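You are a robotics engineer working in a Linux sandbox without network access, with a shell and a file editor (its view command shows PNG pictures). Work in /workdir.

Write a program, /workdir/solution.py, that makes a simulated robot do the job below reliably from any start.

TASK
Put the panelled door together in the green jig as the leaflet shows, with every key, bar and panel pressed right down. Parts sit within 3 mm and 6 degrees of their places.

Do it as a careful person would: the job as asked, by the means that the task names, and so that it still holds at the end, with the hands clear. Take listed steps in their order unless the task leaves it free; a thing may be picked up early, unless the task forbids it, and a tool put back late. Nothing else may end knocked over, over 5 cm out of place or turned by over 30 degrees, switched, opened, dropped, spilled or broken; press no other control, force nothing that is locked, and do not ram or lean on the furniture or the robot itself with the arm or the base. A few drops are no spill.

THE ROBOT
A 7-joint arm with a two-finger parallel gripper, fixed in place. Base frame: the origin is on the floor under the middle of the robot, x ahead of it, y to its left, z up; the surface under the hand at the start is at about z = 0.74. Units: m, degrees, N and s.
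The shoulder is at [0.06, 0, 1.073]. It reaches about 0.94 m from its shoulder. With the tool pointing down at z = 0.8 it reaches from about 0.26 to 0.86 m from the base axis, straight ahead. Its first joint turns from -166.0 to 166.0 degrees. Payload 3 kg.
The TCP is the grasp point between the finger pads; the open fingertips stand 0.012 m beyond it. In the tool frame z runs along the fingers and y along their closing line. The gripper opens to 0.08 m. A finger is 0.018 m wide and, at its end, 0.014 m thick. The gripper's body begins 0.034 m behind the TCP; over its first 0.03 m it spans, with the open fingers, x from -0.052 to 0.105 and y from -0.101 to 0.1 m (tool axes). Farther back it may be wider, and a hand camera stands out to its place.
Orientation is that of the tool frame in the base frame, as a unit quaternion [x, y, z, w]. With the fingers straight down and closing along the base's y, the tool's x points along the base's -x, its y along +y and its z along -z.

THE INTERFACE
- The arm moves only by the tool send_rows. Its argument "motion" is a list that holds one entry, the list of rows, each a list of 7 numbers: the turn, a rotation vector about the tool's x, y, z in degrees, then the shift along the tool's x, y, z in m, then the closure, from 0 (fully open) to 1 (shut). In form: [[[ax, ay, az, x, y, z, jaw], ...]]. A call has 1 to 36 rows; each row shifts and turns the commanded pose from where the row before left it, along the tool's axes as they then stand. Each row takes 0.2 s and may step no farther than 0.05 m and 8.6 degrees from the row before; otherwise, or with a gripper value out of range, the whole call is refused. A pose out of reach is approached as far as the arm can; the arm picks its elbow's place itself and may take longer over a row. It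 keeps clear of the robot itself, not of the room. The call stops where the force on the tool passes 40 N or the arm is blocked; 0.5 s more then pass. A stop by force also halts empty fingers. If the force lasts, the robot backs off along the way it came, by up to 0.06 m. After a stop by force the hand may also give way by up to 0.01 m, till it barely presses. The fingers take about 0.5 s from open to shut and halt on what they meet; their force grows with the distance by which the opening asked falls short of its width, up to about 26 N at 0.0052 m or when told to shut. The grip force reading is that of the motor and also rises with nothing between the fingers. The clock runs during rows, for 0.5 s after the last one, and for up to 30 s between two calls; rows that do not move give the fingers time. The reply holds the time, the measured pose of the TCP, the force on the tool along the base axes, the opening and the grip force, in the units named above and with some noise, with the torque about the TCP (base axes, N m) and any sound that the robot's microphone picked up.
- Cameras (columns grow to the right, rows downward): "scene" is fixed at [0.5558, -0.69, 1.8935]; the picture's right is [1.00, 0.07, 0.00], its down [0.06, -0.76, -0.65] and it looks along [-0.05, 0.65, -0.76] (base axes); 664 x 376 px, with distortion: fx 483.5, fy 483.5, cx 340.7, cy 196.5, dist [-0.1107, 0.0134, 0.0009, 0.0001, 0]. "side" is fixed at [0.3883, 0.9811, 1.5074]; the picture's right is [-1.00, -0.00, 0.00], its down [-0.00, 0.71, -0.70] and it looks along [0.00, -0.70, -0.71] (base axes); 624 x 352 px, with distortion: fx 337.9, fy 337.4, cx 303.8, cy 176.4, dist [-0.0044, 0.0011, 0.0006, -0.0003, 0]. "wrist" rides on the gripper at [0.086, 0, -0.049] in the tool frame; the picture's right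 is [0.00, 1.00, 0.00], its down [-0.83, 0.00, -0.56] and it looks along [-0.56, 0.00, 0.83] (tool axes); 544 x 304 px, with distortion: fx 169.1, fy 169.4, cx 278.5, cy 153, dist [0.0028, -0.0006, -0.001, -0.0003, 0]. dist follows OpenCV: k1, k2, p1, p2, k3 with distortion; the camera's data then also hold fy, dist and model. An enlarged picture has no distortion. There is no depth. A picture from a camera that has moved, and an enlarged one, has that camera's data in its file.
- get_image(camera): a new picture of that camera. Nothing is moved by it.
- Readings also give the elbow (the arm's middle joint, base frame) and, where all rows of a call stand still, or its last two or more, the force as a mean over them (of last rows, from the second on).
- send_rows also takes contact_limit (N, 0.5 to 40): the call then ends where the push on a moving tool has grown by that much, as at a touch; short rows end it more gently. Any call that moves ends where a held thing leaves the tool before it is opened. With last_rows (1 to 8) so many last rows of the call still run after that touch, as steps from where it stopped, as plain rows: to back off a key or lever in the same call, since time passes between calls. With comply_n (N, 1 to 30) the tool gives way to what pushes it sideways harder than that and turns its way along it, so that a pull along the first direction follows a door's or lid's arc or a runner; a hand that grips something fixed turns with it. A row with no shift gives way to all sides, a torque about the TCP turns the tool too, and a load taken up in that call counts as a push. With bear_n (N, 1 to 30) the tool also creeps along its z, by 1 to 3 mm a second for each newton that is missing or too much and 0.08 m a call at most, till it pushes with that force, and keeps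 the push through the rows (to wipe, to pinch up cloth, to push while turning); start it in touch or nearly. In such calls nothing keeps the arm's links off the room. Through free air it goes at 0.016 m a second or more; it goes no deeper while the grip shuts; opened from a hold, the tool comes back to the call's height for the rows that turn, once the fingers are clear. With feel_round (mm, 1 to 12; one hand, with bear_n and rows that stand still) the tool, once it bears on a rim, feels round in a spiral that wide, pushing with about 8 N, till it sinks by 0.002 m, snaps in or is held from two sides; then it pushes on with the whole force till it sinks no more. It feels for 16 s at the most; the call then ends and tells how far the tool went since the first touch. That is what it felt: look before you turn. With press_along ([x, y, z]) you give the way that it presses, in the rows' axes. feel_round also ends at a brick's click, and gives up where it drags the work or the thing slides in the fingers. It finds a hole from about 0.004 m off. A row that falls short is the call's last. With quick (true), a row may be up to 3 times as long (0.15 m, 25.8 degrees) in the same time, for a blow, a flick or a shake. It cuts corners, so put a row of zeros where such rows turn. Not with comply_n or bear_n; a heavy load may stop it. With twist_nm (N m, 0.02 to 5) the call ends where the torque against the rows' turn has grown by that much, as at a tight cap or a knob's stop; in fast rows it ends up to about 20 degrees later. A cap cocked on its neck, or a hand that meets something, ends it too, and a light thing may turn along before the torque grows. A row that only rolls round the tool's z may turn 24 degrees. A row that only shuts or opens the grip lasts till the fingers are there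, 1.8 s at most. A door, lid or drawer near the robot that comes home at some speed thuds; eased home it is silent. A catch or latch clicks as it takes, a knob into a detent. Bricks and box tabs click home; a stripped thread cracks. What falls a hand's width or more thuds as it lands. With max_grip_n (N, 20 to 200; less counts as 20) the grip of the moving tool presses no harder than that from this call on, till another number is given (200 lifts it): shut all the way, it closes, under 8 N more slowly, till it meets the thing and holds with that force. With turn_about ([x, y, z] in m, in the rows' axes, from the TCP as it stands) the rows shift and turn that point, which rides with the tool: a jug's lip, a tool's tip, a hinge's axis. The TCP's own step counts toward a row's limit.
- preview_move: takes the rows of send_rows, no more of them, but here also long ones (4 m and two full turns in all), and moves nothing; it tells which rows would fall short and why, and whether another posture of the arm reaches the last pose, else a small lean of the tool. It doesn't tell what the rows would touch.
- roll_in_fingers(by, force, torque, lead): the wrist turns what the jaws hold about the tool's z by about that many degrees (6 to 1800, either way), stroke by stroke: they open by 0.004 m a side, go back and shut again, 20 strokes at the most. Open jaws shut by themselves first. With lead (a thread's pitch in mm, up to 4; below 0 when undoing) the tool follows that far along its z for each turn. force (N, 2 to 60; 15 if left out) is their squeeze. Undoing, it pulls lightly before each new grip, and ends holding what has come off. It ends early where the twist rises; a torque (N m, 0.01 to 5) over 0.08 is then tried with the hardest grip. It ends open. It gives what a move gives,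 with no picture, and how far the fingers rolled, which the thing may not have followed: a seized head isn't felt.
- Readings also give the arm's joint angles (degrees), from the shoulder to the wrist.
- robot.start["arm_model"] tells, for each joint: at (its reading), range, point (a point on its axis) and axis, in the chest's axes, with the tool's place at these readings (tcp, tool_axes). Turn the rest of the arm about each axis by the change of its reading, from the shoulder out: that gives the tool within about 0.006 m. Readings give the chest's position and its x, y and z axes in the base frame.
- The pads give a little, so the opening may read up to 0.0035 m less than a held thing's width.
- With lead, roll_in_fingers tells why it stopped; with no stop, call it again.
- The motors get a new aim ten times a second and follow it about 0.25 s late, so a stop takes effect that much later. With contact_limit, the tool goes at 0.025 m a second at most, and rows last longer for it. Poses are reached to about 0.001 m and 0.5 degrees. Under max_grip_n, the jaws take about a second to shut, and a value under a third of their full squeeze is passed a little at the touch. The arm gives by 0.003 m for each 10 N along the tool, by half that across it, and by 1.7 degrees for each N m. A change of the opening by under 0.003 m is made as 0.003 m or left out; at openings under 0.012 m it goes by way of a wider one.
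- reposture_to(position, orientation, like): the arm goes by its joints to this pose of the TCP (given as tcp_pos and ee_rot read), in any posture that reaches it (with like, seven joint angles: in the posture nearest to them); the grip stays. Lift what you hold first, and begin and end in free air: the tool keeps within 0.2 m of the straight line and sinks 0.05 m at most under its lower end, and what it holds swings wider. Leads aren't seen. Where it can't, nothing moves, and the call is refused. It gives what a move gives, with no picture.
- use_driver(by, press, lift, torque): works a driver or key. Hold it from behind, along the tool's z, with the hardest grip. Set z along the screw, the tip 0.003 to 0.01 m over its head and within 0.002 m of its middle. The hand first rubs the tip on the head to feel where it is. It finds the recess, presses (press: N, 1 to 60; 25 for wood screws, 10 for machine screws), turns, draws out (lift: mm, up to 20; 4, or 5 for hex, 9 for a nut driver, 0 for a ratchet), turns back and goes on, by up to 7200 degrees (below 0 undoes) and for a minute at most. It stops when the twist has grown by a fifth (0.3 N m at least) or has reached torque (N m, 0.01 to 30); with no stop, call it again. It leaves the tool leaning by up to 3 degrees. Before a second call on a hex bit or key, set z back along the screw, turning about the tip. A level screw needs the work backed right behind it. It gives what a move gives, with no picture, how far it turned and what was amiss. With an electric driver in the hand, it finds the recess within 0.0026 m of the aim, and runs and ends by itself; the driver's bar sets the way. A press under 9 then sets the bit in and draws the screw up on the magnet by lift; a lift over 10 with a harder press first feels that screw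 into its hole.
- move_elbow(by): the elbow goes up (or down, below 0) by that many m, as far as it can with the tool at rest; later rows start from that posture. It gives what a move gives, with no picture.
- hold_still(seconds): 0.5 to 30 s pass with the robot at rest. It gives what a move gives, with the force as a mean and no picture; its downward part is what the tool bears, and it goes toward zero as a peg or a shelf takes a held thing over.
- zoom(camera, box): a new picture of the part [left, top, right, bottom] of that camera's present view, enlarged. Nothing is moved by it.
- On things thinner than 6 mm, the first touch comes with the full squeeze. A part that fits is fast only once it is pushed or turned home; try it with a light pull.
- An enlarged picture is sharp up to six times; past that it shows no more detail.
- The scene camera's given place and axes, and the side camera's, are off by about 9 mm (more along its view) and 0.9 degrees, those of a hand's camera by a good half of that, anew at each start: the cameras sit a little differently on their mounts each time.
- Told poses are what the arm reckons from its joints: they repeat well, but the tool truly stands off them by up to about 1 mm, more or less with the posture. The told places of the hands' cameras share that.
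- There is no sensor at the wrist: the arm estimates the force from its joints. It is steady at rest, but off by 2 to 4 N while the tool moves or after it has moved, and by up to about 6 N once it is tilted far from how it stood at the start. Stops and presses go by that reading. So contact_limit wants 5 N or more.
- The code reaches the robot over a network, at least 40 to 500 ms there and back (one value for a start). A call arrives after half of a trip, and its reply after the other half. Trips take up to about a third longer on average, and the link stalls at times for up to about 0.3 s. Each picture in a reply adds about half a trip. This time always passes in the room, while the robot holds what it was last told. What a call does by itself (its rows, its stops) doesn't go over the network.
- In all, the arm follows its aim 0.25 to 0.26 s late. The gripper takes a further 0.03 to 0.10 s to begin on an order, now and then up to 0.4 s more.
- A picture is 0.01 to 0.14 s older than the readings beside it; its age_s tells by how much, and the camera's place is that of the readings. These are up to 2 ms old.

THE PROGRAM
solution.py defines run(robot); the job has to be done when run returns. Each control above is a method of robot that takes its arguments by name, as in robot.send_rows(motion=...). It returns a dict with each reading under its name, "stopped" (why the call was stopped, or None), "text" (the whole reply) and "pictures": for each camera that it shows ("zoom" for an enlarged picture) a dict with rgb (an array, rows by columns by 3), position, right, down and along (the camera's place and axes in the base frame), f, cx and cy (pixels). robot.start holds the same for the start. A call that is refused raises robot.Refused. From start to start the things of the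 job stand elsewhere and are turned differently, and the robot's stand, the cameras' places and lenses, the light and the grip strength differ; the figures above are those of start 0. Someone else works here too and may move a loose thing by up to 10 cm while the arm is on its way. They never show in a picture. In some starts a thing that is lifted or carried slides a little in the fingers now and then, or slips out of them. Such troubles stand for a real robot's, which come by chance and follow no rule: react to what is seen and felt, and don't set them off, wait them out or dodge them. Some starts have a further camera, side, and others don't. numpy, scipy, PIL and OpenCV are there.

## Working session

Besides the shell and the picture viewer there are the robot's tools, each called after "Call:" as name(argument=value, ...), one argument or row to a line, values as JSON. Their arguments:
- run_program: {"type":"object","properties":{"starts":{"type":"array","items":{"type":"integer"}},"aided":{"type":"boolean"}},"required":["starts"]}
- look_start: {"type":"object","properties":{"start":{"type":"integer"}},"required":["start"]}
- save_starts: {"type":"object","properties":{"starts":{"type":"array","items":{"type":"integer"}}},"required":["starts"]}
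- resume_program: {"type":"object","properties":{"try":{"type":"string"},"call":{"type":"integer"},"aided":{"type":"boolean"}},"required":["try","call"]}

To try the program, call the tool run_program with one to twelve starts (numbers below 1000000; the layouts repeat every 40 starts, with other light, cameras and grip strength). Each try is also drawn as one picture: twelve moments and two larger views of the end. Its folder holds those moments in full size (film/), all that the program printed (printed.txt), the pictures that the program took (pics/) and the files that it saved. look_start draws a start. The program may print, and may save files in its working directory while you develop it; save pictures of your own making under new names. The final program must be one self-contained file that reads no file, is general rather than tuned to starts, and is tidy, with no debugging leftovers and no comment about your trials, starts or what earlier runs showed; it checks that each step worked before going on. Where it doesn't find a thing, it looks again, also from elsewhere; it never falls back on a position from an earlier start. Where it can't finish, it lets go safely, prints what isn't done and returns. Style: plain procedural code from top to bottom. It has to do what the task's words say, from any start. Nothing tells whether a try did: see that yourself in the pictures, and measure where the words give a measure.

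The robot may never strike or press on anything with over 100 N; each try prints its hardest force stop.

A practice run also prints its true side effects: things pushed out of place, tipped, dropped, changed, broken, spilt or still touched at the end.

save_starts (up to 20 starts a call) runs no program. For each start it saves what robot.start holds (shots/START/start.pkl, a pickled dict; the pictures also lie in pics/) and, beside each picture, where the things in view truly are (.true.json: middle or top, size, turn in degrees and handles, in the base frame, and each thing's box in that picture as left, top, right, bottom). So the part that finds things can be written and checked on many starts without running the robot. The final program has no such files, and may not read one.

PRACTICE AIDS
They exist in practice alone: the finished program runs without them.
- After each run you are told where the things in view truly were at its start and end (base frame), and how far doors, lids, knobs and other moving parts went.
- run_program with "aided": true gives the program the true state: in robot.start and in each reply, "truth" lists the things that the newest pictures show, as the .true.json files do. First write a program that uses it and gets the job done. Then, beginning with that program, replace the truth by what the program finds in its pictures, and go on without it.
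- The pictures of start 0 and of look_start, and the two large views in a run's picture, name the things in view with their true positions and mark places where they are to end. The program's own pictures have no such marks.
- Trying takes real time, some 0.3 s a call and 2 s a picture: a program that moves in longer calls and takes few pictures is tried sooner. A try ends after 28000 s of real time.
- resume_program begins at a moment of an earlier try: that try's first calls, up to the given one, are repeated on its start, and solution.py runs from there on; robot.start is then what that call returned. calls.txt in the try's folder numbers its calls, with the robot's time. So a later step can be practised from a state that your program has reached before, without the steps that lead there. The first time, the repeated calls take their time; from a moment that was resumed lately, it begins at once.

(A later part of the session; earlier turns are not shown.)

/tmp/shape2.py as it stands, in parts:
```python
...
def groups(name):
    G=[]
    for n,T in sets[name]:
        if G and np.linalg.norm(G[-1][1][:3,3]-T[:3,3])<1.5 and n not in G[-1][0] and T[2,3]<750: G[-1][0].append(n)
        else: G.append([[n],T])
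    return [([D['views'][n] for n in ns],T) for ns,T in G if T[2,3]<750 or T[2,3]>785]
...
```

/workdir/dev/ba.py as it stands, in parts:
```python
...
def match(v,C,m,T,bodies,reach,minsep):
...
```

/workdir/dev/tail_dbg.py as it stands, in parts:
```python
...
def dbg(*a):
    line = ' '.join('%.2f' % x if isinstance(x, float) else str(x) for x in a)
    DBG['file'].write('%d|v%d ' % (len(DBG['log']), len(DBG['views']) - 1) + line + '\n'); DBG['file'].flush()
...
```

Call:
run_program(
  starts=[32,8,36,3,23,7,6,11,35,15,18,1],
)

```text
start 32: the program ran to its end; ended at 1758 s after 1053 calls; force stops 0; side effects: none; picture: runs/018_start32/film.png
truly, at the start (base frame, m): long mitred stile middle [0.436, 0.342, 0.757], turned 3.0 degrees; short mitred rail middle [0.485, 0.208, 0.757], turned 3.0 degrees; short cross bar middle [0.419, -0.35, 0.754], turned 5.0 degrees; long mitred stile middle [0.439, 0.274, 0.757], turned 3.0 degrees; short mitred rail middle [0.489, 0.14, 0.757], turned 3.0 degrees; short cross bar middle [0.423, -0.39, 0.754], turned 5.0 degrees; long middle bar middle [0.435, -0.305, 0.757], turned 5.0 degrees; walnut panel middle [0.333, -0.507, 0.758], turned -85.0 degrees; walnut panel middle [0.483, -0.493, 0.758], turned -85.0 degrees; oak panel middle [0.408, -0.5, 0.758], turned -85.0 degrees; oak panel middle [0.567, -0.411, 0.758], turned -85.0 degrees; walnut panel middle [0.557, -0.486, 0.758], turned -85.0 degrees; walnut panel middle [0.317, -0.436, 0.758], turned -85.0 degrees; butterfly key middle [0.304, 0.192, 0.76], turned -97.0 degrees; butterfly key middle [0.307, 0.136, 0.76], turned -89.0 degrees; butterfly key middle [0.349, 0.195, 0.76], turned -81.0 degrees
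truly, at the end (base frame, m): long mitred stile middle [0.383, -0.089, 0.763], turned -89.0 degrees; short mitred rail middle [0.467, 0.032, 0.763], turned -179.0 degrees; short cross bar middle [0.467, -0.051, 0.766], turned 0.0 degrees; long mitred stile middle [0.552, -0.087, 0.763], turned 91.0 degrees; short mitred rail middle [0.468, -0.209, 0.763], turned 1.0 degrees; short cross bar middle [0.468, -0.125, 0.771], turned 1.0 degrees; long middle bar middle [0.467, -0.088, 0.763], turned 90.0 degrees; walnut panel middle [0.43, -0.014, 0.769], turned -89.0 degrees; walnut panel middle [0.506, -0.164, 0.777], turned -90.0 degrees; oak panel middle [0.504, -0.09, 0.769], turned -90.0 degrees; oak panel middle [0.43, -0.089, 0.769], turned -89.0 degrees; walnut panel middle [0.425, -0.391, 0.758], turned -90.0 degrees; walnut panel middle [0.504, -0.014, 0.769], turned -90.0 degrees; butterfly key middle [0.552, 0.035, 0.771], turned -43.0 degrees; butterfly key middle [0.494, -0.148, 0.761], turned 45.0 degrees; butterfly key middle [0.381, 0.033, 0.771], turned -135.0 degrees
Not done: walnut panel, walnut panel
real 1525 s; cpu 105 s; MB 307 calls 1053 placed 15

start 8: the program ran to its end; ended at 1893 s after 1134 calls; force stops 1, the hardest at 40 N; side effects: none; picture: runs/018_start8/film.png
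truly, at the start (base frame, m): long mitred stile middle [0.463, 0.368, 0.757], turned -5.0 degrees; short mitred rail middle [0.493, 0.229, 0.757], turned -5.0 degrees; short cross bar middle [0.408, -0.382, 0.754], turned 1.0 degrees; long mitred stile middle [0.457, 0.3, 0.757], turned -5.0 degrees; short mitred rail middle [0.487, 0.161, 0.757], turned -5.0 degrees; short cross bar middle [0.408, -0.422, 0.754], turned 1.0 degrees; long middle bar middle [0.427, -0.338, 0.757], turned 1.0 degrees; walnut panel middle [0.31, -0.532, 0.758], turned -89.0 degrees; walnut panel middle [0.46, -0.529, 0.758], turned -89.0 degrees; oak panel middle [0.385, -0.531, 0.758], turned -89.0 degrees; oak panel middle [0.551, -0.454, 0.758], turned -89.0 degrees; walnut panel middle [0.535, -0.528, 0.758], turned -89.0 degrees; walnut panel middle [0.299, -0.46, 0.758], turned -89.0 degrees; butterfly key middle [0.291, 0.233, 0.76], turned -157.0 degrees; butterfly key middle [0.306, 0.183, 0.76], turned -97.0 degrees; butterfly key middle [0.356, 0.235, 0.76], turned -89.0 degrees
truly, at the end (base frame, m): long mitred stile middle [0.379, -0.089, 0.763], turned -90.0 degrees; short mitred rail middle [0.465, 0.034, 0.768], turned -179.0 degrees; short cross bar middle [0.408, -0.382, 0.754], turned 1.0 degrees; long mitred stile middle [0.548, -0.09, 0.763], turned 90.0 degrees; short mitred rail middle [0.463, -0.211, 0.767], turned 0.0 degrees; short cross bar middle [0.408, -0.422, 0.754], turned 1.0 degrees; long middle bar middle [0.464, -0.089, 0.765], turned 90.0 degrees; walnut panel middle [0.31, -0.532, 0.758], turned -89.0 degrees; walnut panel middle [0.46, -0.529, 0.758], turned -89.0 degrees; oak panel middle [0.385, -0.531, 0.758], turned -89.0 degrees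; oak panel middle [0.551, -0.454, 0.758], turned -89.0 degrees; walnut panel middle [0.535, -0.528, 0.758], turned -89.0 degrees; walnut panel middle [0.299, -0.46, 0.758], turned -89.0 degrees; butterfly key middle [0.547, 0.033, 0.783], turned 133.0 degrees; butterfly key middle [0.549, -0.21, 0.775], turned -135.0 degrees; butterfly key middle [0.379, 0.031, 0.777], turned -136.0 degrees
Not done: middle bar, cross bar, cross bar, oak panel, oak panel, walnut panel, walnut panel, walnut panel, walnut panel
real 1663 s; cpu 76 s; MB 313 calls 1134 placed 8

start 36: the program ran to its end; ended at 1945 s after 1146 calls; force stops 2, the hardest at 48 N; side effects: pd jig was pushed out of place; picture: runs/018_start36/film.png
truly, at the start (base frame, m): long mitred stile middle [0.446, 0.398, 0.757], turned 0.0 degrees; short mitred rail middle [0.489, 0.262, 0.757], turned 0.0 degrees; short cross bar middle [0.428, -0.287, 0.754], turned -3.0 degrees; long mitred stile middle [0.447, 0.33, 0.757], turned 0.0 degrees; short mitred rail middle [0.49, 0.194, 0.757], turned 0.0 degrees; short cross bar middle [0.426, -0.327, 0.754], turned -3.0 degrees; long middle bar middle [0.451, -0.245, 0.757], turned -3.0 degrees; walnut panel middle [0.32, -0.43, 0.758], turned -93.0 degrees; walnut panel middle [0.47, -0.438, 0.758], turned -93.0 degrees; oak panel middle [0.395, -0.434, 0.758], turned -93.0 degrees; oak panel middle [0.566, -0.369, 0.758], turned -93.0 degrees; walnut panel middle [0.574, -0.461, 0.758], turned 31.0 degrees; walnut panel middle [0.314, -0.357, 0.758], turned -93.0 degrees; butterfly key middle [0.307, 0.255, 0.76], turned -100.0 degrees; butterfly key middle [0.307, 0.199, 0.76], turned -92.0 degrees; butterfly key middle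 [0.352, 0.255, 0.76], turned -84.0 degrees
truly, at the end (base frame, m): long mitred stile middle [0.339, 0.022, 0.756], turned -88.0 degrees; short mitred rail middle [0.471, 0.048, 0.772], turned 165.0 degrees; short cross bar middle [0.573, 0.064, 0.76], turned 27.0 degrees; long mitred stile middle [0.572, 0.309, 0.757], turned 94.0 degrees; short mitred rail middle [0.429, -0.192, 0.762], turned -11.0 degrees; short cross bar middle [0.489, 0.263, 0.764], turned 0.0 degrees; long middle bar middle [0.449, -0.072, 0.768], turned 81.0 degrees; walnut panel middle [0.32, -0.43, 0.758], turned -93.0 degrees; walnut panel middle [0.47, -0.438, 0.758], turned -93.0 degrees; oak panel middle [0.395, -0.434, 0.758], turned -93.0 degrees; oak panel middle [0.566, -0.369, 0.758], turned -93.0 degrees; walnut panel middle [0.574, -0.461, 0.758], turned 31.0 degrees; walnut panel middle [0.314, -0.357, 0.758], turned -93.0 degrees; butterfly key middle [0.563, 0.431, 0.765], turned -41.0 degrees; butterfly key middle [0.579, 0.185, 0.768], turned -131.0 degrees; butterfly key middle [0.387, 0.069, 0.771], turned -150.0 degrees
Not done: cross bar, oak panel, oak panel, walnut panel, walnut panel, walnut panel, walnut panel
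real 1711 s; cpu 96 s; MB 314 calls 1146 placed 10

start 3: the program ran to its end; ended at 1363 s after 864 calls; force stops 0; side effects: none; picture: runs/018_start3/film.png
truly, at the start (base frame, m): long mitred stile middle [0.179, 0.761, 0.757], turned 38.0 degrees; short mitred rail middle [0.295, 0.679, 0.757], turned 38.0 degrees; short cross bar middle [0.656, 0.242, 0.754], turned 44.0 degrees; long mitred stile middle [0.22, 0.707, 0.757], turned 38.0 degrees; short mitred rail middle [0.337, 0.626, 0.757], turned 38.0 degrees; short cross bar middle [0.684, 0.214, 0.754], turned 44.0 degrees; long middle bar middle [0.64, 0.288, 0.757], turned 44.0 degrees; walnut panel middle [0.687, 0.066, 0.758], turned -46.0 degrees; walnut panel middle [0.795, 0.171, 0.758], turned -46.0 degrees; oak panel middle [0.741, 0.118, 0.758], turned -46.0 degrees; oak panel middle [0.81, 0.288, 0.758], turned -46.0 degrees; walnut panel middle [0.896, 0.254, 0.758], turned 107.0 degrees; walnut panel middle [0.63, 0.111, 0.758], turned -46.0 degrees; butterfly key middle [0.138, 0.55, 0.76], turned -90.0 degrees; butterfly key middle [0.189, 0.519, 0.76], turned -54.0 degrees; butterfly key middle [0.19, 0.591, 0.76], turned -46.0 degrees
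truly, at the end (base frame, m): long mitred stile middle [0.441, 0.384, 0.763], turned -45.0 degrees; short mitred rail middle [0.415, 0.529, 0.763], turned -135.0 degrees; short cross bar middle [0.475, 0.47, 0.766], turned 45.0 degrees; long mitred stile middle [0.56, 0.503, 0.763], turned 135.0 degrees; short mitred rail middle [0.586, 0.358, 0.763], turned 45.0 degrees; short cross bar middle [0.527, 0.418, 0.765], turned 45.0 degrees; long middle bar middle [0.501, 0.444, 0.763], turned 135.0 degrees; walnut panel middle [0.422, 0.47, 0.769], turned -45.0 degrees; walnut panel middle [0.579, 0.418, 0.769], turned -45.0 degrees; oak panel middle [0.527, 0.47, 0.769], turned -45.0 degrees; oak panel middle [0.475, 0.418, 0.769], turned -45.0 degrees; walnut panel middle [0.527, 0.365, 0.769], turned 135.0 degrees; walnut panel middle [0.475, 0.523, 0.769], turned -45.0 degrees; butterfly key middle [0.474, 0.59, 0.771], turned 180.0 degrees; butterfly key middle [0.647, 0.417, 0.771], turned -90.0 degrees; butterfly key middle [0.355, 0.47, 0.771], turned -89.0 degrees
real 1272 s; cpu 60 s; MB 313 calls 864 placed 17

start 23: the program ran to its end; ended at 1125 s after 735 calls; force stops 0; side effects: none; picture: runs/018_start23/film.png
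truly, at the start (base frame, m): long mitred stile middle [0.236, 0.536, 0.757], turned 47.0 degrees; short mitred rail middle [0.364, 0.474, 0.757], turned 47.0 degrees; short cross bar middle [0.735, 0.032, 0.754], turned 38.0 degrees; long mitred stile middle [0.286, 0.49, 0.757], turned 47.0 degrees; short mitred rail middle [0.414, 0.428, 0.757], turned 47.0 degrees; short cross bar middle [0.759, 0.001, 0.754], turned 38.0 degrees; long middle bar middle [0.723, 0.079, 0.757], turned 38.0 degrees; walnut panel middle [0.748, -0.146, 0.758], turned -52.0 degrees; walnut panel middle [0.866, -0.053, 0.758], turned -52.0 degrees; oak panel middle [0.807, -0.099, 0.758], turned -52.0 degrees; oak panel middle [0.892, 0.062, 0.758], turned -52.0 degrees; walnut panel middle [0.942, -0.016, 0.758], turned -32.0 degrees; walnut panel middle [0.695, -0.096, 0.758], turned -52.0 degrees; butterfly key middle [0.245, 0.337, 0.76], turned -53.0 degrees; butterfly key middle [0.262, 0.254, 0.747], turned -39.0 degrees; butterfly key middle [0.276, 0.37, 0.76], turned -37.0 degrees
truly, at the end (base frame, m): long mitred stile middle [0.51, 0.17, 0.769], turned -45.0 degrees; short mitred rail middle [0.485, 0.316, 0.763], turned -135.0 degrees; short cross bar middle [0.544, 0.256, 0.774], turned 45.0 degrees; long mitred stile middle [0.631, 0.291, 0.768], turned 135.0 degrees; short mitred rail middle [0.656, 0.145, 0.763], turned 45.0 degrees; short cross bar middle [0.596, 0.204, 0.774], turned 45.0 degrees; long middle bar middle [0.571, 0.23, 0.763], turned 135.0 degrees; walnut panel middle [0.748, -0.146, 0.758], turned -52.0 degrees; walnut panel middle [0.866, -0.053, 0.758], turned -52.0 degrees; oak panel middle [0.598, 0.256, 0.767], turned -45.0 degrees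; oak panel middle [0.544, 0.205, 0.767], turned -45.0 degrees; walnut panel middle [0.942, -0.016, 0.758], turned -32.0 degrees; walnut panel middle [0.695, -0.096, 0.758], turned -52.0 degrees; butterfly key middle [0.543, 0.376, 0.779], turned 1.0 degrees; butterfly key middle [0.716, 0.203, 0.78], turned -92.0 degrees; butterfly key middle [0.597, 0.085, 0.783], turned 4.0 degrees
Not done: oak panel, walnut panel, walnut panel, walnut panel, walnut panel
real 909 s; cpu 61 s; MB 313 calls 735 placed 12

start 7: the program ran to its end; ended at 1404 s after 915 calls; force stops 1, the hardest at 40 N; side effects: pd jig was pushed out of place; picture: runs/018_start7/film.png
truly, at the start (base frame, m): long mitred stile middle [0.503, 0.311, 0.757], turned -4.0 degrees; short mitred rail middle [0.493, 0.18, 0.757], turned -3.0 degrees; short cross bar middle [0.424, -0.421, 0.754], turned 0.0 degrees; long mitred stile middle [0.455, 0.25, 0.757], turned -3.0 degrees; short mitred rail middle [0.489, 0.112, 0.757], turned -3.0 degrees; short cross bar middle [0.424, -0.461, 0.754], turned 0.0 degrees; long middle bar middle [0.444, -0.377, 0.757], turned 0.0 degrees; walnut panel middle [0.324, -0.569, 0.758], turned -90.0 degrees; walnut panel middle [0.474, -0.569, 0.758], turned -90.0 degrees; oak panel middle [0.399, -0.569, 0.758], turned -90.0 degrees; oak panel middle [0.566, -0.495, 0.758], turned -90.0 degrees; walnut panel middle [0.549, -0.569, 0.758], turned -90.0 degrees; walnut panel middle [0.314, -0.497, 0.758], turned -90.0 degrees; butterfly key middle [0.319, 0.212, 0.76], turned 150.0 degrees; butterfly key middle [0.27, 0.146, 0.747], turned 81.0 degrees; butterfly key middle [0.356, 0.181, 0.76], turned -87.0 degrees
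truly, at the end (base frame, m): long mitred stile middle [0.438, 0.129, 0.782], turned -96.0 degrees; short mitred rail middle [0.493, 0.064, 0.769], turned -18.0 degrees; short cross bar middle [0.503, 0.312, 0.778], turned 0.0 degrees; long mitred stile middle [0.588, 0.156, 0.768], turned 93.0 degrees; short mitred rail middle [0.504, 0.316, 0.763], turned -159.0 degrees; short cross bar middle [0.472, -0.07, 0.746], turned -5.0 degrees; long middle bar middle [0.427, -0.113, 0.749], turned -3.0 degrees; walnut panel middle [0.324, -0.569, 0.758], turned -90.0 degrees; walnut panel middle [0.474, -0.569, 0.758], turned -90.0 degrees; oak panel middle [0.399, -0.569, 0.758], turned -90.0 degrees; oak panel middle [0.566, -0.495, 0.758], turned -90.0 degrees; walnut panel middle [0.549, -0.569, 0.758], turned -90.0 degrees; walnut panel middle [0.314, -0.497, 0.758], turned -90.0 degrees; butterfly key middle [0.539, 0.194, 0.761], turned 174.0 degrees; butterfly key middle [0.455, 0.255, 0.78], turned 33.0 degrees; butterfly key middle [0.594, 0.034, 0.781], turned -132.0 degrees
Not done: cross bar, cross bar, oak panel, oak panel, walnut panel, walnut panel, walnut panel, walnut panel
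real 1192 s; cpu 128 s; MB 314 calls 915 placed 9

start 6: the program ran to its end; ended at 1686 s after 1002 calls; force stops 1, the hardest at 51 N; side effects: none; picture: runs/018_start6/film.png
truly, at the start (base frame, m): long mitred stile middle [0.216, 0.577, 0.757], turned -137.0 degrees; short mitred rail middle [0.315, 0.458, 0.757], turned 45.0 degrees; short cross bar middle [0.66, 0.025, 0.754], turned 46.0 degrees; long mitred stile middle [0.238, 0.477, 0.757], turned 45.0 degrees; short mitred rail middle [0.363, 0.41, 0.757], turned 45.0 degrees; short cross bar middle [0.689, -0.003, 0.754], turned 46.0 degrees; long middle bar middle [0.642, 0.07, 0.757], turned 46.0 degrees; walnut panel middle [0.696, -0.15, 0.758], turned -44.0 degrees; walnut panel middle [0.801, -0.042, 0.758], turned -44.0 degrees; oak panel middle [0.748, -0.096, 0.758], turned -44.0 degrees; oak panel middle [0.812, 0.075, 0.758], turned -44.0 degrees; walnut panel middle [0.853, 0.011, 0.758], turned -44.0 degrees; walnut panel middle [0.637, -0.106, 0.758], turned -44.0 degrees; butterfly key middle [0.163, 0.281, 0.752], turned 63.0 degrees; butterfly key middle [0.231, 0.286, 0.76], turned -47.0 degrees; butterfly key middle [0.223, 0.357, 0.76], turned -39.0 degrees
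truly, at the end (base frame, m): long mitred stile middle [0.441, 0.172, 0.763], turned -45.0 degrees; short mitred rail middle [0.413, 0.319, 0.767], turned -135.0 degrees; short cross bar middle [0.66, 0.025, 0.754], turned 46.0 degrees; long mitred stile middle [0.56, 0.291, 0.763], turned 135.0 degrees; short mitred rail middle [0.586, 0.145, 0.767], turned 45.0 degrees; short cross bar middle [0.689, -0.003, 0.754], turned 46.0 degrees; long middle bar middle [0.5, 0.232, 0.764], turned 135.0 degrees; walnut panel middle [0.696, -0.15, 0.758], turned -44.0 degrees; walnut panel middle [0.801, -0.042, 0.758], turned -44.0 degrees; oak panel middle [0.748, -0.096, 0.758], turned -44.0 degrees; oak panel middle [0.812, 0.075, 0.758], turned -44.0 degrees; walnut panel middle [0.853, 0.011, 0.758], turned -44.0 degrees; walnut panel middle [0.637, -0.106, 0.758], turned -44.0 degrees; butterfly key middle [0.646, 0.206, 0.775], turned -90.0 degrees; butterfly key middle [0.474, 0.376, 0.781], turned -1.0 degrees; butterfly key middle [0.357, 0.258, 0.782], turned -89.0 degrees
Not done: middle bar, cross bar, cross bar, oak panel, oak panel, walnut panel, walnut panel, walnut panel, walnut panel
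real 1431 s; cpu 71 s; MB 314 calls 1002 placed 8

start 11: the program ran to its end; ended at 955 s after 616 calls; force stops 1, the hardest at 40 N; side effects: none; picture: runs/018_start11/film.png
truly, at the start (base frame, m): long mitred stile middle [0.182, 0.553, 0.757], turned -142.0 degrees; short mitred rail middle [0.315, 0.458, 0.757], turned 45.0 degrees; short cross bar middle [0.656, -0.007, 0.754], turned 47.0 degrees; long mitred stile middle [0.237, 0.477, 0.757], turned 45.0 degrees; short mitred rail middle [0.363, 0.41, 0.757], turned 45.0 degrees; short cross bar middle [0.685, -0.034, 0.754], turned 47.0 degrees; long middle bar middle [0.638, 0.038, 0.757], turned 47.0 degrees; walnut panel middle [0.695, -0.181, 0.758], turned -43.0 degrees; walnut panel middle [0.798, -0.072, 0.758], turned -43.0 degrees; oak panel middle [0.746, -0.127, 0.758], turned -43.0 degrees; oak panel middle [0.807, 0.045, 0.758], turned -43.0 degrees; walnut panel middle [0.899, 0.015, 0.758], turned 25.0 degrees; walnut panel middle [0.636, -0.139, 0.758], turned -43.0 degrees; butterfly key middle [0.136, 0.332, 0.752], turned -46.0 degrees; butterfly key middle [0.196, 0.255, 0.747], turned 128.0 degrees; butterfly key middle [0.223, 0.357, 0.76], turned -39.0 degrees
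truly, at the end (base frame, m): long mitred stile middle [0.441, 0.17, 0.767], turned -45.0 degrees; short mitred rail middle [0.416, 0.316, 0.763], turned -135.0 degrees; short cross bar middle [0.475, 0.256, 0.767], turned 45.0 degrees; long mitred stile middle [0.561, 0.289, 0.763], turned 135.0 degrees; short mitred rail middle [0.587, 0.144, 0.763], turned 45.0 degrees; short cross bar middle [0.528, 0.204, 0.767], turned 45.0 degrees; long middle bar middle [0.501, 0.23, 0.763], turned 135.0 degrees; walnut panel middle [0.695, -0.181, 0.758], turned -43.0 degrees; walnut panel middle [0.798, -0.072, 0.758], turned -43.0 degrees; oak panel middle [0.528, 0.256, 0.769], turned -45.0 degrees; oak panel middle [0.476, 0.204, 0.767], turned -45.0 degrees; walnut panel middle [0.899, 0.015, 0.758], turned 25.0 degrees; walnut panel middle [0.636, -0.139, 0.758], turned -43.0 degrees; butterfly key middle [0.422, 0.319, 0.785], turned -148.0 degrees; butterfly key middle [0.647, 0.204, 0.772], turned 91.0 degrees; butterfly key middle [0.356, 0.257, 0.777], turned -92.0 degrees
Not done: oak panel, walnut panel, walnut panel, walnut panel, walnut panel
real 781 s; cpu 59 s; MB 314 calls 616 placed 12

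start 35: the program ran to its end; ended at 1827 s after 940 calls; force stops 1, the hardest at 40 N; side effects: none; picture: runs/018_start35/film.png
truly, at the start (base frame, m): long mitred stile middle [0.214, 0.599, 0.757], turned -126.0 degrees; short mitred rail middle [0.37, 0.554, 0.757], turned 45.0 degrees; short cross bar middle [0.702, 0.138, 0.754], turned 45.0 degrees; long mitred stile middle [0.292, 0.572, 0.757], turned 45.0 degrees; short mitred rail middle [0.418, 0.506, 0.757], turned 45.0 degrees; short cross bar middle [0.731, 0.109, 0.754], turned 45.0 degrees; long middle bar middle [0.685, 0.183, 0.757], turned 45.0 degrees; walnut panel middle [0.737, -0.038, 0.758], turned -45.0 degrees; walnut panel middle [0.843, 0.069, 0.758], turned -45.0 degrees; oak panel middle [0.79, 0.016, 0.758], turned -45.0 degrees; oak panel middle [0.855, 0.187, 0.758], turned -45.0 degrees; walnut panel middle [0.895, 0.123, 0.758], turned -45.0 degrees; walnut panel middle [0.679, 0.006, 0.758], turned -45.0 degrees; butterfly key middle [0.205, 0.408, 0.756], turned 32.0 degrees; butterfly key middle [0.286, 0.381, 0.76], turned -47.0 degrees; butterfly key middle [0.278, 0.452, 0.76], turned -39.0 degrees
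truly, at the end (base frame, m): long mitred stile middle [0.596, 0.398, 0.763], turned 135.0 degrees; short mitred rail middle [0.451, 0.425, 0.763], turned -135.0 degrees; short cross bar middle [0.51, 0.365, 0.77], turned 45.0 degrees; long mitred stile middle [0.477, 0.279, 0.763], turned -45.0 degrees; short mitred rail middle [0.621, 0.253, 0.763], turned 45.0 degrees; short cross bar middle [0.562, 0.313, 0.765], turned 45.0 degrees; long middle bar middle [0.536, 0.339, 0.763], turned 135.0 degrees; walnut panel middle [0.458, 0.365, 0.769], turned -45.0 degrees; walnut panel middle [0.614, 0.312, 0.769], turned -45.0 degrees; oak panel middle [0.562, 0.365, 0.769], turned -45.0 degrees; oak panel middle [0.51, 0.313, 0.769], turned -45.0 degrees; walnut panel middle [0.562, 0.26, 0.769], turned -45.0 degrees; walnut panel middle [0.51, 0.417, 0.769], turned -45.0 degrees; butterfly key middle [0.682, 0.312, 0.771], turned -90.0 degrees; butterfly key middle [0.511, 0.485, 0.771], turned 0.0 degrees; butterfly key middle [0.39, 0.365, 0.771], turned -90.0 degrees
real 1620 s; cpu 76 s; MB 315 calls 940 placed 17

start 15: the program ran to its end; ended at 1553 s after 1090 calls; force stops 1, the hardest at 40 N; side effects: none; picture: runs/018_start15/film.png
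truly, at the start (base frame, m): long mitred stile middle [0.304, 0.666, 0.757], turned -128.0 degrees; short mitred rail middle [0.37, 0.517, 0.757], turned 40.0 degrees; short cross bar middle [0.728, 0.101, 0.754], turned 47.0 degrees; long mitred stile middle [0.295, 0.542, 0.757], turned 40.0 degrees; short mitred rail middle [0.414, 0.464, 0.757], turned 40.0 degrees; short cross bar middle [0.758, 0.073, 0.754], turned 47.0 degrees; long middle bar middle [0.71, 0.145, 0.757], turned 47.0 degrees; walnut panel middle [0.769, -0.073, 0.758], turned -43.0 degrees; walnut panel middle [0.871, 0.037, 0.758], turned -43.0 degrees; oak panel middle [0.82, -0.018, 0.758], turned -43.0 degrees; oak panel middle [0.879, 0.154, 0.758], turned -43.0 degrees; walnut panel middle [0.922, 0.092, 0.758], turned -43.0 degrees; walnut panel middle [0.709, -0.032, 0.758], turned -43.0 degrees; butterfly key middle [0.212, 0.403, 0.76], turned -61.0 degrees; butterfly key middle [0.27, 0.353, 0.76], turned -52.0 degrees; butterfly key middle [0.269, 0.425, 0.76], turned -44.0 degrees
truly, at the end (base frame, m): long mitred stile middle [0.493, 0.241, 0.768], turned -37.0 degrees; short mitred rail middle [0.491, 0.409, 0.77], turned -136.0 degrees; short cross bar middle [0.552, 0.344, 0.767], turned 43.0 degrees; long mitred stile middle [0.722, 0.309, 0.772], turned 172.0 degrees; short mitred rail middle [0.664, 0.227, 0.769], turned 45.0 degrees; short cross bar middle [0.37, 0.517, 0.754], turned 44.0 degrees; long middle bar middle [0.578, 0.317, 0.764], turned 133.0 degrees; walnut panel middle [0.769, -0.073, 0.758], turned -43.0 degrees; walnut panel middle [0.871, 0.037, 0.758], turned -43.0 degrees; oak panel middle [0.82, -0.018, 0.758], turned -43.0 degrees;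 oak panel middle [0.879, 0.154, 0.758], turned -43.0 degrees; walnut panel middle [0.922, 0.092, 0.758], turned -43.0 degrees; walnut panel middle [0.709, -0.032, 0.758], turned -43.0 degrees; butterfly key middle [0.6, 0.327, 0.78], turned 38.0 degrees; butterfly key middle [0.844, 0.291, 0.78], turned -54.0 degrees; butterfly key middle [0.396, 0.316, 0.782], turned -82.0 degrees
Not done: cross bar, cross bar, oak panel, oak panel, walnut panel, walnut panel, walnut panel, walnut panel
real 1730 s; cpu 132 s; MB 307 calls 1090 placed 9

start 18: the program ran to its end; ended at 1238 s after 741 calls; force stops 0; side effects: none; picture: runs/018_start18/film.png
truly, at the start (base frame, m): long mitred stile middle [0.148, 0.529, 0.757], turned 45.0 degrees; short mitred rail middle [0.273, 0.462, 0.757], turned 45.0 degrees; short cross bar middle [0.615, 0.042, 0.754], turned 48.0 degrees; long mitred stile middle [0.195, 0.48, 0.757], turned 45.0 degrees; short mitred rail middle [0.321, 0.413, 0.757], turned 45.0 degrees; short cross bar middle [0.645, 0.016, 0.754], turned 48.0 degrees; long middle bar middle [0.595, 0.086, 0.757], turned 48.0 degrees; walnut panel middle [0.659, -0.131, 0.758], turned -42.0 degrees; walnut panel middle [0.759, -0.019, 0.758], turned -42.0 degrees; oak panel middle [0.709, -0.075, 0.758], turned -42.0 degrees; oak panel middle [0.764, 0.099, 0.758], turned -42.0 degrees; walnut panel middle [0.865, 0.074, 0.757], turned 14.0 degrees; walnut panel middle [0.599, -0.091, 0.758], turned -42.0 degrees; butterfly key middle [0.148, 0.329, 0.76], turned -55.0 degrees; butterfly key middle [0.187, 0.289, 0.76], turned -47.0 degrees; butterfly key middle [0.18, 0.361, 0.76], turned -39.0 degrees
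truly, at the end (base frame, m): long mitred stile middle [0.405, 0.207, 0.763], turned -45.0 degrees; short mitred rail middle [0.379, 0.352, 0.763], turned -135.0 degrees; short cross bar middle [0.438, 0.293, 0.767], turned 45.0 degrees; long mitred stile middle [0.524, 0.326, 0.763], turned 135.0 degrees; short mitred rail middle [0.55, 0.181, 0.763], turned 45.0 degrees; short cross bar middle [0.491, 0.241, 0.767], turned 45.0 degrees; long middle bar middle [0.465, 0.267, 0.763], turned 135.0 degrees; walnut panel middle [0.386, 0.293, 0.769], turned -45.0 degrees; walnut panel middle [0.543, 0.241, 0.769], turned -45.0 degrees; oak panel middle [0.491, 0.293, 0.769], turned -45.0 degrees; oak panel middle [0.438, 0.24, 0.769], turned -45.0 degrees; walnut panel middle [0.491, 0.188, 0.769], turned 45.0 degrees; walnut panel middle [0.438, 0.345, 0.769], turned -45.0 degrees; butterfly key middle [0.438, 0.413, 0.771], turned 0.0 degrees; butterfly key middle [0.611, 0.24, 0.771], turned -90.0 degrees; butterfly key middle [0.318, 0.293, 0.771], turned -90.0 degrees
real 1021 s; cpu 57 s; MB 313 calls 741 placed 17

start 1: the program ran to its end; ended at 1326 s after 809 calls; force stops 2, the hardest at 49 N; side effects: none; picture: runs/018_start1/film.png
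truly, at the start (base frame, m): long mitred stile middle [0.447, 0.255, 0.757], turned -4.0 degrees; short mitred rail middle [0.48, 0.116, 0.757], turned -4.0 degrees; short cross bar middle [0.428, -0.453, 0.754], turned 2.0 degrees; long mitred stile middle [0.442, 0.187, 0.757], turned -4.0 degrees; short mitred rail middle [0.476, 0.049, 0.757], turned -4.0 degrees; short cross bar middle [0.429, -0.493, 0.754], turned 2.0 degrees; long middle bar middle [0.446, -0.408, 0.757], turned 2.0 degrees; walnut panel middle [0.334, -0.605, 0.758], turned -88.0 degrees; walnut panel middle [0.484, -0.599, 0.758], turned -88.0 degrees; oak panel middle [0.409, -0.602, 0.758], turned -88.0 degrees; oak panel middle [0.573, -0.521, 0.758], turned -88.0 degrees; walnut panel middle [0.574, -0.602, 0.758], turned -170.0 degrees; walnut panel middle [0.321, -0.533, 0.758], turned -88.0 degrees; butterfly key middle [0.283, 0.156, 0.76], turned 39.0 degrees; butterfly key middle [0.294, 0.066, 0.76], turned -96.0 degrees; butterfly key middle [0.334, 0.137, 0.76], turned -53.0 degrees
truly, at the end (base frame, m): long mitred stile middle [0.344, -0.145, 0.764], turned -166.0 degrees; short mitred rail middle [0.461, -0.028, 0.763], turned 180.0 degrees; short cross bar middle [0.473, -0.084, 0.778], turned -7.0 degrees; long mitred stile middle [0.544, -0.15, 0.763], turned 90.0 degrees; short mitred rail middle [0.459, -0.27, 0.763], turned -1.0 degrees; short cross bar middle [0.467, -0.149, 0.778], turned 8.0 degrees; long middle bar middle [0.46, -0.149, 0.763], turned 89.0 degrees; walnut panel middle [0.334, -0.605, 0.758], turned -88.0 degrees; walnut panel middle [0.484, -0.599, 0.758], turned -88.0 degrees; oak panel middle [0.409, -0.602, 0.758], turned -88.0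 degrees; oak panel middle [0.573, -0.521, 0.758], turned -88.0 degrees; walnut panel middle [0.574, -0.602, 0.758], turned -170.0 degrees; walnut panel middle [0.321, -0.533, 0.758], turned -88.0 degrees; butterfly key middle [0.546, -0.028, 0.772], turned 133.0 degrees; butterfly key middle [0.544, -0.272, 0.771], turned 45.0 degrees; butterfly key middle [0.461, -0.115, 0.791], turned 149.0 degrees
Not done: cross bar, cross bar, oak panel, oak panel, walnut panel, walnut panel, walnut panel, walnut panel
real 1158 s; cpu 123 s; MB 313 calls 809 placed 9
```

```bash
cd /workdir; cat > dev/digest.py <<'E'
import sys,re,glob
for r in sys.argv[2:]:
    for d in sorted(glob.glob(f'/workdir/runs/{r}')):
        print('==',d.split('/')[-1]); out=''; steps=0
        for l in open(d+'/dbg.txt'):
            m=re.match(r'(\d+)\|v(-?\d+) (\S+) ?(.*)',l)
            if not m: continue
            c,v,k,t=m.groups(); t=re.sub(r'\s+',' ',t).replace('[ ','[').replace(' ]',']')
            if k=='=====': out+='\n%s@%s '%(t,c)
            elif k=='left': out+='L%.1f '%float(t.split()[0])
            elif k=='press': out+='P'+','.join('%.1f'%float(x) for x in t[1:t.index(']')].split())+' '
            elif k=='LOST': out+='LOST@'+c+' '
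            elif k=='feel' and t.startswith('round'): out+='FR '
            elif k=='plan' and not t.startswith('fit'): out+=t.split()[0]+' '
            elif k=='jig' and (float(t.split()[0])<0.6 or max(abs(float(x)) for x in t[t.index('[')+1:-1].split())>0.7): out+='J'+t+' '
            elif k=='examine' and float(t.split()[-3])<0.55: out+='x%s '%t.split()[-3]
            elif k=='STOP' and '40 N' in t: out+='F40 '
        L=[l[:int(sys.argv[1])] for l in out.split('\n') if l.strip()]
        clean=[l for l in L if re.fullmatch(r'\d+ [a-z ]+@\d+ L-?[0-9.]+ P\S+ ',l)]
        print(' '.join(l.split()[0]+':'+l.split()[-2]+l.split()[-1] for l in clean)); print('\n'.join([l for l in L if l not in clean and not re.fullmatch(r'\d+ [a-z ]+@\d+ ',l)][:5]))
E
python dev/digest.py 210 '018_*'
```

```text
== 018_start1
1:L0.9P0.8 2:L0.4P0.6 3:L-0.0P0.3 4:L2.4P0.6 5:L0.9P0.5 6:L0.1P0.5 7:L0.1P0.4 8:L1.0P0.7,0.6,0.5
0 stile@13 L3.3 L3.2 L-0.1 P0.4 
9 cross bar@360 L5.1 x0.27 F40 None x0.10 x0.00 x0.52 x0.39 x0.00 x0.00 x0.00 x0.40 x0.47 x0.23 
9 cross bar@564 x0.00 x0.00 x0.20 x0.33 x0.35 x0.49 x0.31 x0.00 x0.30 x0.00 x0.54 x0.48 x0.50 x0.43 x0.50 x0.47 x0.29 x0.00 x0.00 x0.18 x0.17 x0.18 x0.35 x0.50 x0.19 x0.26 x0.16 x0.15 x0.00 x0.24 x0.00 x0.33 x0
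== 018_start11
0:L0.1P0.2 1:L-0.2P0.3 2:L-0.0P0.1 3:L-0.1P0.5 5:L0.1P0.1 6:L0.2P0.2 7:L0.1P0.4 8:L0.9P0.2,0.2,0.2 10:L2.2P0.7,1.3,0.3 11:L4.0P0.1
4 key@153 shift shift L0.3 P0.1 
9 cross bar@373 L4.2 J0.47 [1.04 0.67 -0.07] J0.47 [1.06 0.66 -0.07] L2.8 P1.0,1.4,0.4 J0.92 [1.19 1.08 -0.1] 
12 oak panel@500 L3.2 P-1.2 P-1.4 None P-1.4 None P-1.4 None P-1.4 None P-1.4 None P-1.4 None None 
12 oak panel@579 P-1.4 None None None None None None None None 
== 018_start15
0:L-0.0P-0.1 1:L-0.1P-0.2 2:L-0.1P-0.0 3:L-0.1P-0.2 4:L0.3P-0.1 5:L0.1P-0.3 6:L-0.2P-0.2 7:L-0.2P-0.2 8:L2.0P-0.1,-0.1,-0.2
9 cross bar@309 L3.3 L9.0 J0.58 [0.1 -0.03 0.09] J0.58 [0.1 -0.03 0.09] L7.2 J0.51 [-0.03 0.19 0.06] J0.51 [-0.03 0.19 0.06] L13.7 J0.59 [0.24 0.42 -0.14] J0.59 [0.24 0.42 -0.14] FR L12.4 L14.8 L12.1 FR L11.6 J
9 cross bar@774 x0.49 x0.00 x0.00 x0.00 x0.00 J0.41 [-0.06 0.31 -0.06] J0.41 [-0.06 0.31 -0.06] J0.38 [-0.18 0.2 -0.02] J0.38 [-0.18 0.2 -0.02] J0.37 [0.08 0.15 -0.13] J0.37 [0.08 0.16 -0.13] L13.2 J0.36 [0.17 
== 018_start18
0:L-0.0P-0.3 1:L-0.7P0.0 3:L-0.2P-0.3 5:L-0.3P-0.1 6:L0.2P-0.3 7:L0.2P0.0 8:L0.7P-0.2,-0.0,-0.2 9:L0.4P0.2,0.3,-0.1 10:L4.1P-0.1,0.1,-0.2 11:L1.5P-0.2 12:L3.3P-0.3 13:L3.6P-0.1 14:L3.3P-0.1 15:L4.1P-0.2
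2 rail@79 LOST@91 L-0.2 P-0.3 
4 key@162 L11.4 FR L-0.1 P-0.1 
16 walnut panel@585 shift LOST@619 L4.8 P-0.1 P-0.2 P0.1 P-0.1 P0.0 P-0.1 P-0.2 P-0.1 P-0.1 P-0.2,-0.1,-0.1 P-0.3,0.0,-0.4 P-0.2,-0.3,-0.1 P-0.1 P-0.2 P-0.2 P-0.2 P-0.2 P-0.2 
== 018_start23
0:L0.3P0.7 1:L-0.4P0.7 2:L0.2P0.6 3:L0.0P0.5 5:L0.3P0.5 6:L0.1P0.5 8:L0.4P0.7,0.6,0.6 9:L3.4P0.6,0.7,0.1 10:L4.3P0.6,0.8,0.8
4 key@144 shift shift shift shift L-0.6 P0.6 
7 key@323 shift shift L-0.1 P0.5 
11 oak panel@523 LOST@535 L3.6 P0.8 
12 oak panel@572 shift L1.8 P-1.2 P-0.9 None P-1.4 None P-0.8 None P-1.1 None P-1.4 None P-1.1 None 
12 oak panel@670 P-1.1 None P-1.1 None P-1.6 None P-0.9 None P-1.1 None P-0.9 None P-1.1 None P-1.1 None 
== 018_start3
1:L-0.4P0.1 2:L2.7P0.1 5:L-0.3P-0.0 6:L0.1P0.2 7:L-0.1P0.5 8:L0.6P0.4,0.2,0.3 9:L0.1P0.5,0.8,0.1 10:L4.1P0.2,0.3,0.1 15:L2.6P0.1
0 stile@13 L7.1 FR L-0.3 P0.2 
3 rail@130 L0.0 P0.1 J0.85 [0.94 0.03 -0.05] 
4 key@164 L12.6 J0.93 [-1.23 -0.4 0.09] L0.3 P0.0 
11 oak panel@423 L3.4 P0.3 J0.91 [-1.61 0.06 0.09] 
12 oak panel@454 shift L2.6 P0.4 J0.92 [-1.7 0.14 -0.16] 
== 018_start32
0:L0.3P0.4 1:L0.0P0.3 2:L0.0P0.5 3:L-0.1P0.4 4:L0.2P0.3 5:L2.0P0.2 6:L-0.1P0.4 7:L-0.3P0.5 8:L3.5P0.3,0.3,0.4 13:L0.6P0.3 14:L2.9P0.6
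9 cross bar@312 L10.5 L3.3 P0.3,0.4,0.2 
10 cross bar@364 L10.4 FR L10.3 J0.92 [-0.89 0.49 0.1] L9.6 L11.8 FR L-2.4 P0.5,0.9,0.2 
11 oak panel@483 L8.2 L4.9 P0.4 J0.90 [2.12 0.12 -0.22] 
12 oak panel@527 L3.0 P0.5 J0.91 [1.13 -0.06 0.12] 
15 walnut panel@620 L9.1 P10.6 L8.2 P10.2 x0.53 shift L11.2 J0.92 [-1.97 0.66 0.22] L8.5 P9.8 x0.40 x0.54 shift L10.4 J0.93 [-1.38 0.31 0.11] L8.5 P10.0 x0.54 shift L8.3 P9.4 
== 018_start35
0:L0.3P0.2 1:L0.0P0.1 2:L-0.1P0.3 3:L-0.2P0.3 6:L0.1P0.2 7:L-0.0P0.1 8:L2.1P0.1,0.2,0.3 9:L4.7P0.3,0.5,0.3 15:L2.5P0.3
4 key@139 L10.5 FR L0.0 P-0.0 
5 key@187 L10.8 L-0.1 P0.2 
10 cross bar@372 L4.3 L6.3 P7.5,2.8,12.5 L2.0 P0.1,0.1,0.2 
11 oak panel@466 L2.2 P0.2 J0.90 [-1.68 0.06 0.13] 
12 oak panel@495 shift L3.6 P0.1 J0.89 [-2.16 -0.09 -0.2] 
== 018_start36
0:L0.6P0.5 1:L0.2P0.5 2:L0.2P0.8 3:L0.1P0.5 4:L0.2P0.5 5:L-0.1P0.2 6:L0.2P0.5 7:L0.5P0.3 8:L1.6P0.7,0.6,0.7 9:L0.5P0.7,0.8,0.8
10 cross bar@349 L4.1 L4.1 P1.4,0.8,2.3 P1.5,0.8,2.0 L8.4 L7.3 L4.4 x0.47 x0.46 x0.00 x0.54 x0.50 L14.9 L15.1 x0.43 L16.4 L0.0 P0.2,0.8,-2.3 P0.3,0.5,-2.1 L0.9 P0.4,0.6,-2.3 P0.4,0.5,-2.1 L1.2 P0.5,0.6,-2.4 P0.
10 cross bar@783 P0.7,0.4,-2.3 L0.6 P0.5,0.5,-2.3 P0.5,0.5,-2.4 L0.4 P0.4,0.5,-1.9 L0.4 P0.6,0.5,-2.5 L0.4 P0.6,0.5,-2.4 L7.3 J0.88 [-1.84 1.04 0.03] L6.6 P0.5,0.9,-2.2 L1.5 P0.7,1.3,-2.4 L8.2 J0.89 [-0.93 -0.3
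== 018_start6
0:L-0.0P0.1 1:L-0.2P0.4 2:L0.1P0.1 3:L-0.1P0.1 5:L0.3P0.1 6:L-0.1P0.0 7:L0.1P0.2
4 key@142 shift shift L0.4 P0.1 
8 middle bar@320 L6.6 L7.5 L5.7 P1.2,1.6,0.3 P1.0,1.6,0.4 L4.2 P2.0,1.9,1.8 P1.7,1.7,1.7 L1.8 P1.7,1.7,1.6 L1.8 P1.8,1.6,1.6 P1.8,1.8,1.9 L1.8 P1.7,1.7,1.7 P1.7,1.6,1.7 L2.2 P1.7,1.6,1.8 L2.0 P1.7,1.8,1.7 L2.1 
8 middle bar@693 L2.2 P1.6,1.7,1.8 L2.2 P1.7,1.5,1.7 L2.2 P1.7,1.5,1.6 L2.3 P1.6,1.6,1.7 L2.4 P1.6,1.7,1.7 P1.7,1.6,1.6 L2.6 P1.7,1.5,1.5 L2.2 P1.9,1.8,1.6 L2.7 P1.7,1.7,1.7 
== 018_start7
0:L0.1P-0.1 1:L-0.1P0.2 3:L0.1P0.1 5:L0.3P0.1 8:L3.8P0.1,-0.0,0.1
2 rail@87 L0.0 P-0.1 J0.87 [0.71 -0.08 0.03] 
4 key@151 L11.1 FR L0.2 P-0.1 
6 key@227 L0.1 L0.3 L0.3 P-0.1 
7 key@283 shift shift shift L0.1 P0.4 
9 cross bar@420 L3.9 L4.3 P6.6,2.3,8.7 L6.0 J0.30 [4.78 5.05 1.7] J0.92 [9.06 8.3 -0.14] FR L4.5 J0.82 [-1.45 -2.35 0.66] L5.1 J0.45 [0.07 0.01 -0.01] J0.45 [0.07 0.01 -0.01] L5.7 J0.52 [0.05 0.17 -0.01] J0.52 
== 018_start8
0:L-0.2P0.5 2:L0.2P0.4 3:L0.0P0.5 6:L0.2P0.6 7:L0.3P0.9
1 stile@47 L3.7 L3.4 L3.7 L3.4 F40 L3.9 L4.4 L0.2 P0.9 
4 key@270 L12.0 L0.4 P0.2 
5 key@319 L11.2 FR L-0.0 P0.4 
8 middle bar@422 L6.5 L8.0 L3.8 P1.4,2.0,0.8 P1.5,1.7,0.7 L4.1 P4.1,2.7,2.4 P2.1,2.2,2.2 L2.0 P2.1,2.2,2.4 L2.0 P2.2,2.1,2.2 L1.6 P2.0,2.1,2.3 P2.2,2.0,2.2 L2.4 P2.4,2.1,2.2 P2.0,2.3,2.1 L2.1 P2.3,2.1,2.5 P2.1,
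8 middle bar@804 L2.0 P2.2,2.1,2.1 L2.0 P2.2,2.2,2.1 L2.2 P2.2,2.1,2.2 L1.9 P2.2,2.0,2.3 L1.7 P2.2,1.9,2.0 P2.2,2.1,2.3 L2.1 P2.2,2.3,2.0 P2.2,2.2,2.4 L2.4 P2.1,2.0,2.2 P2.0,2.0,2.1 L2.3 P2.2,1.9,2.3 
```

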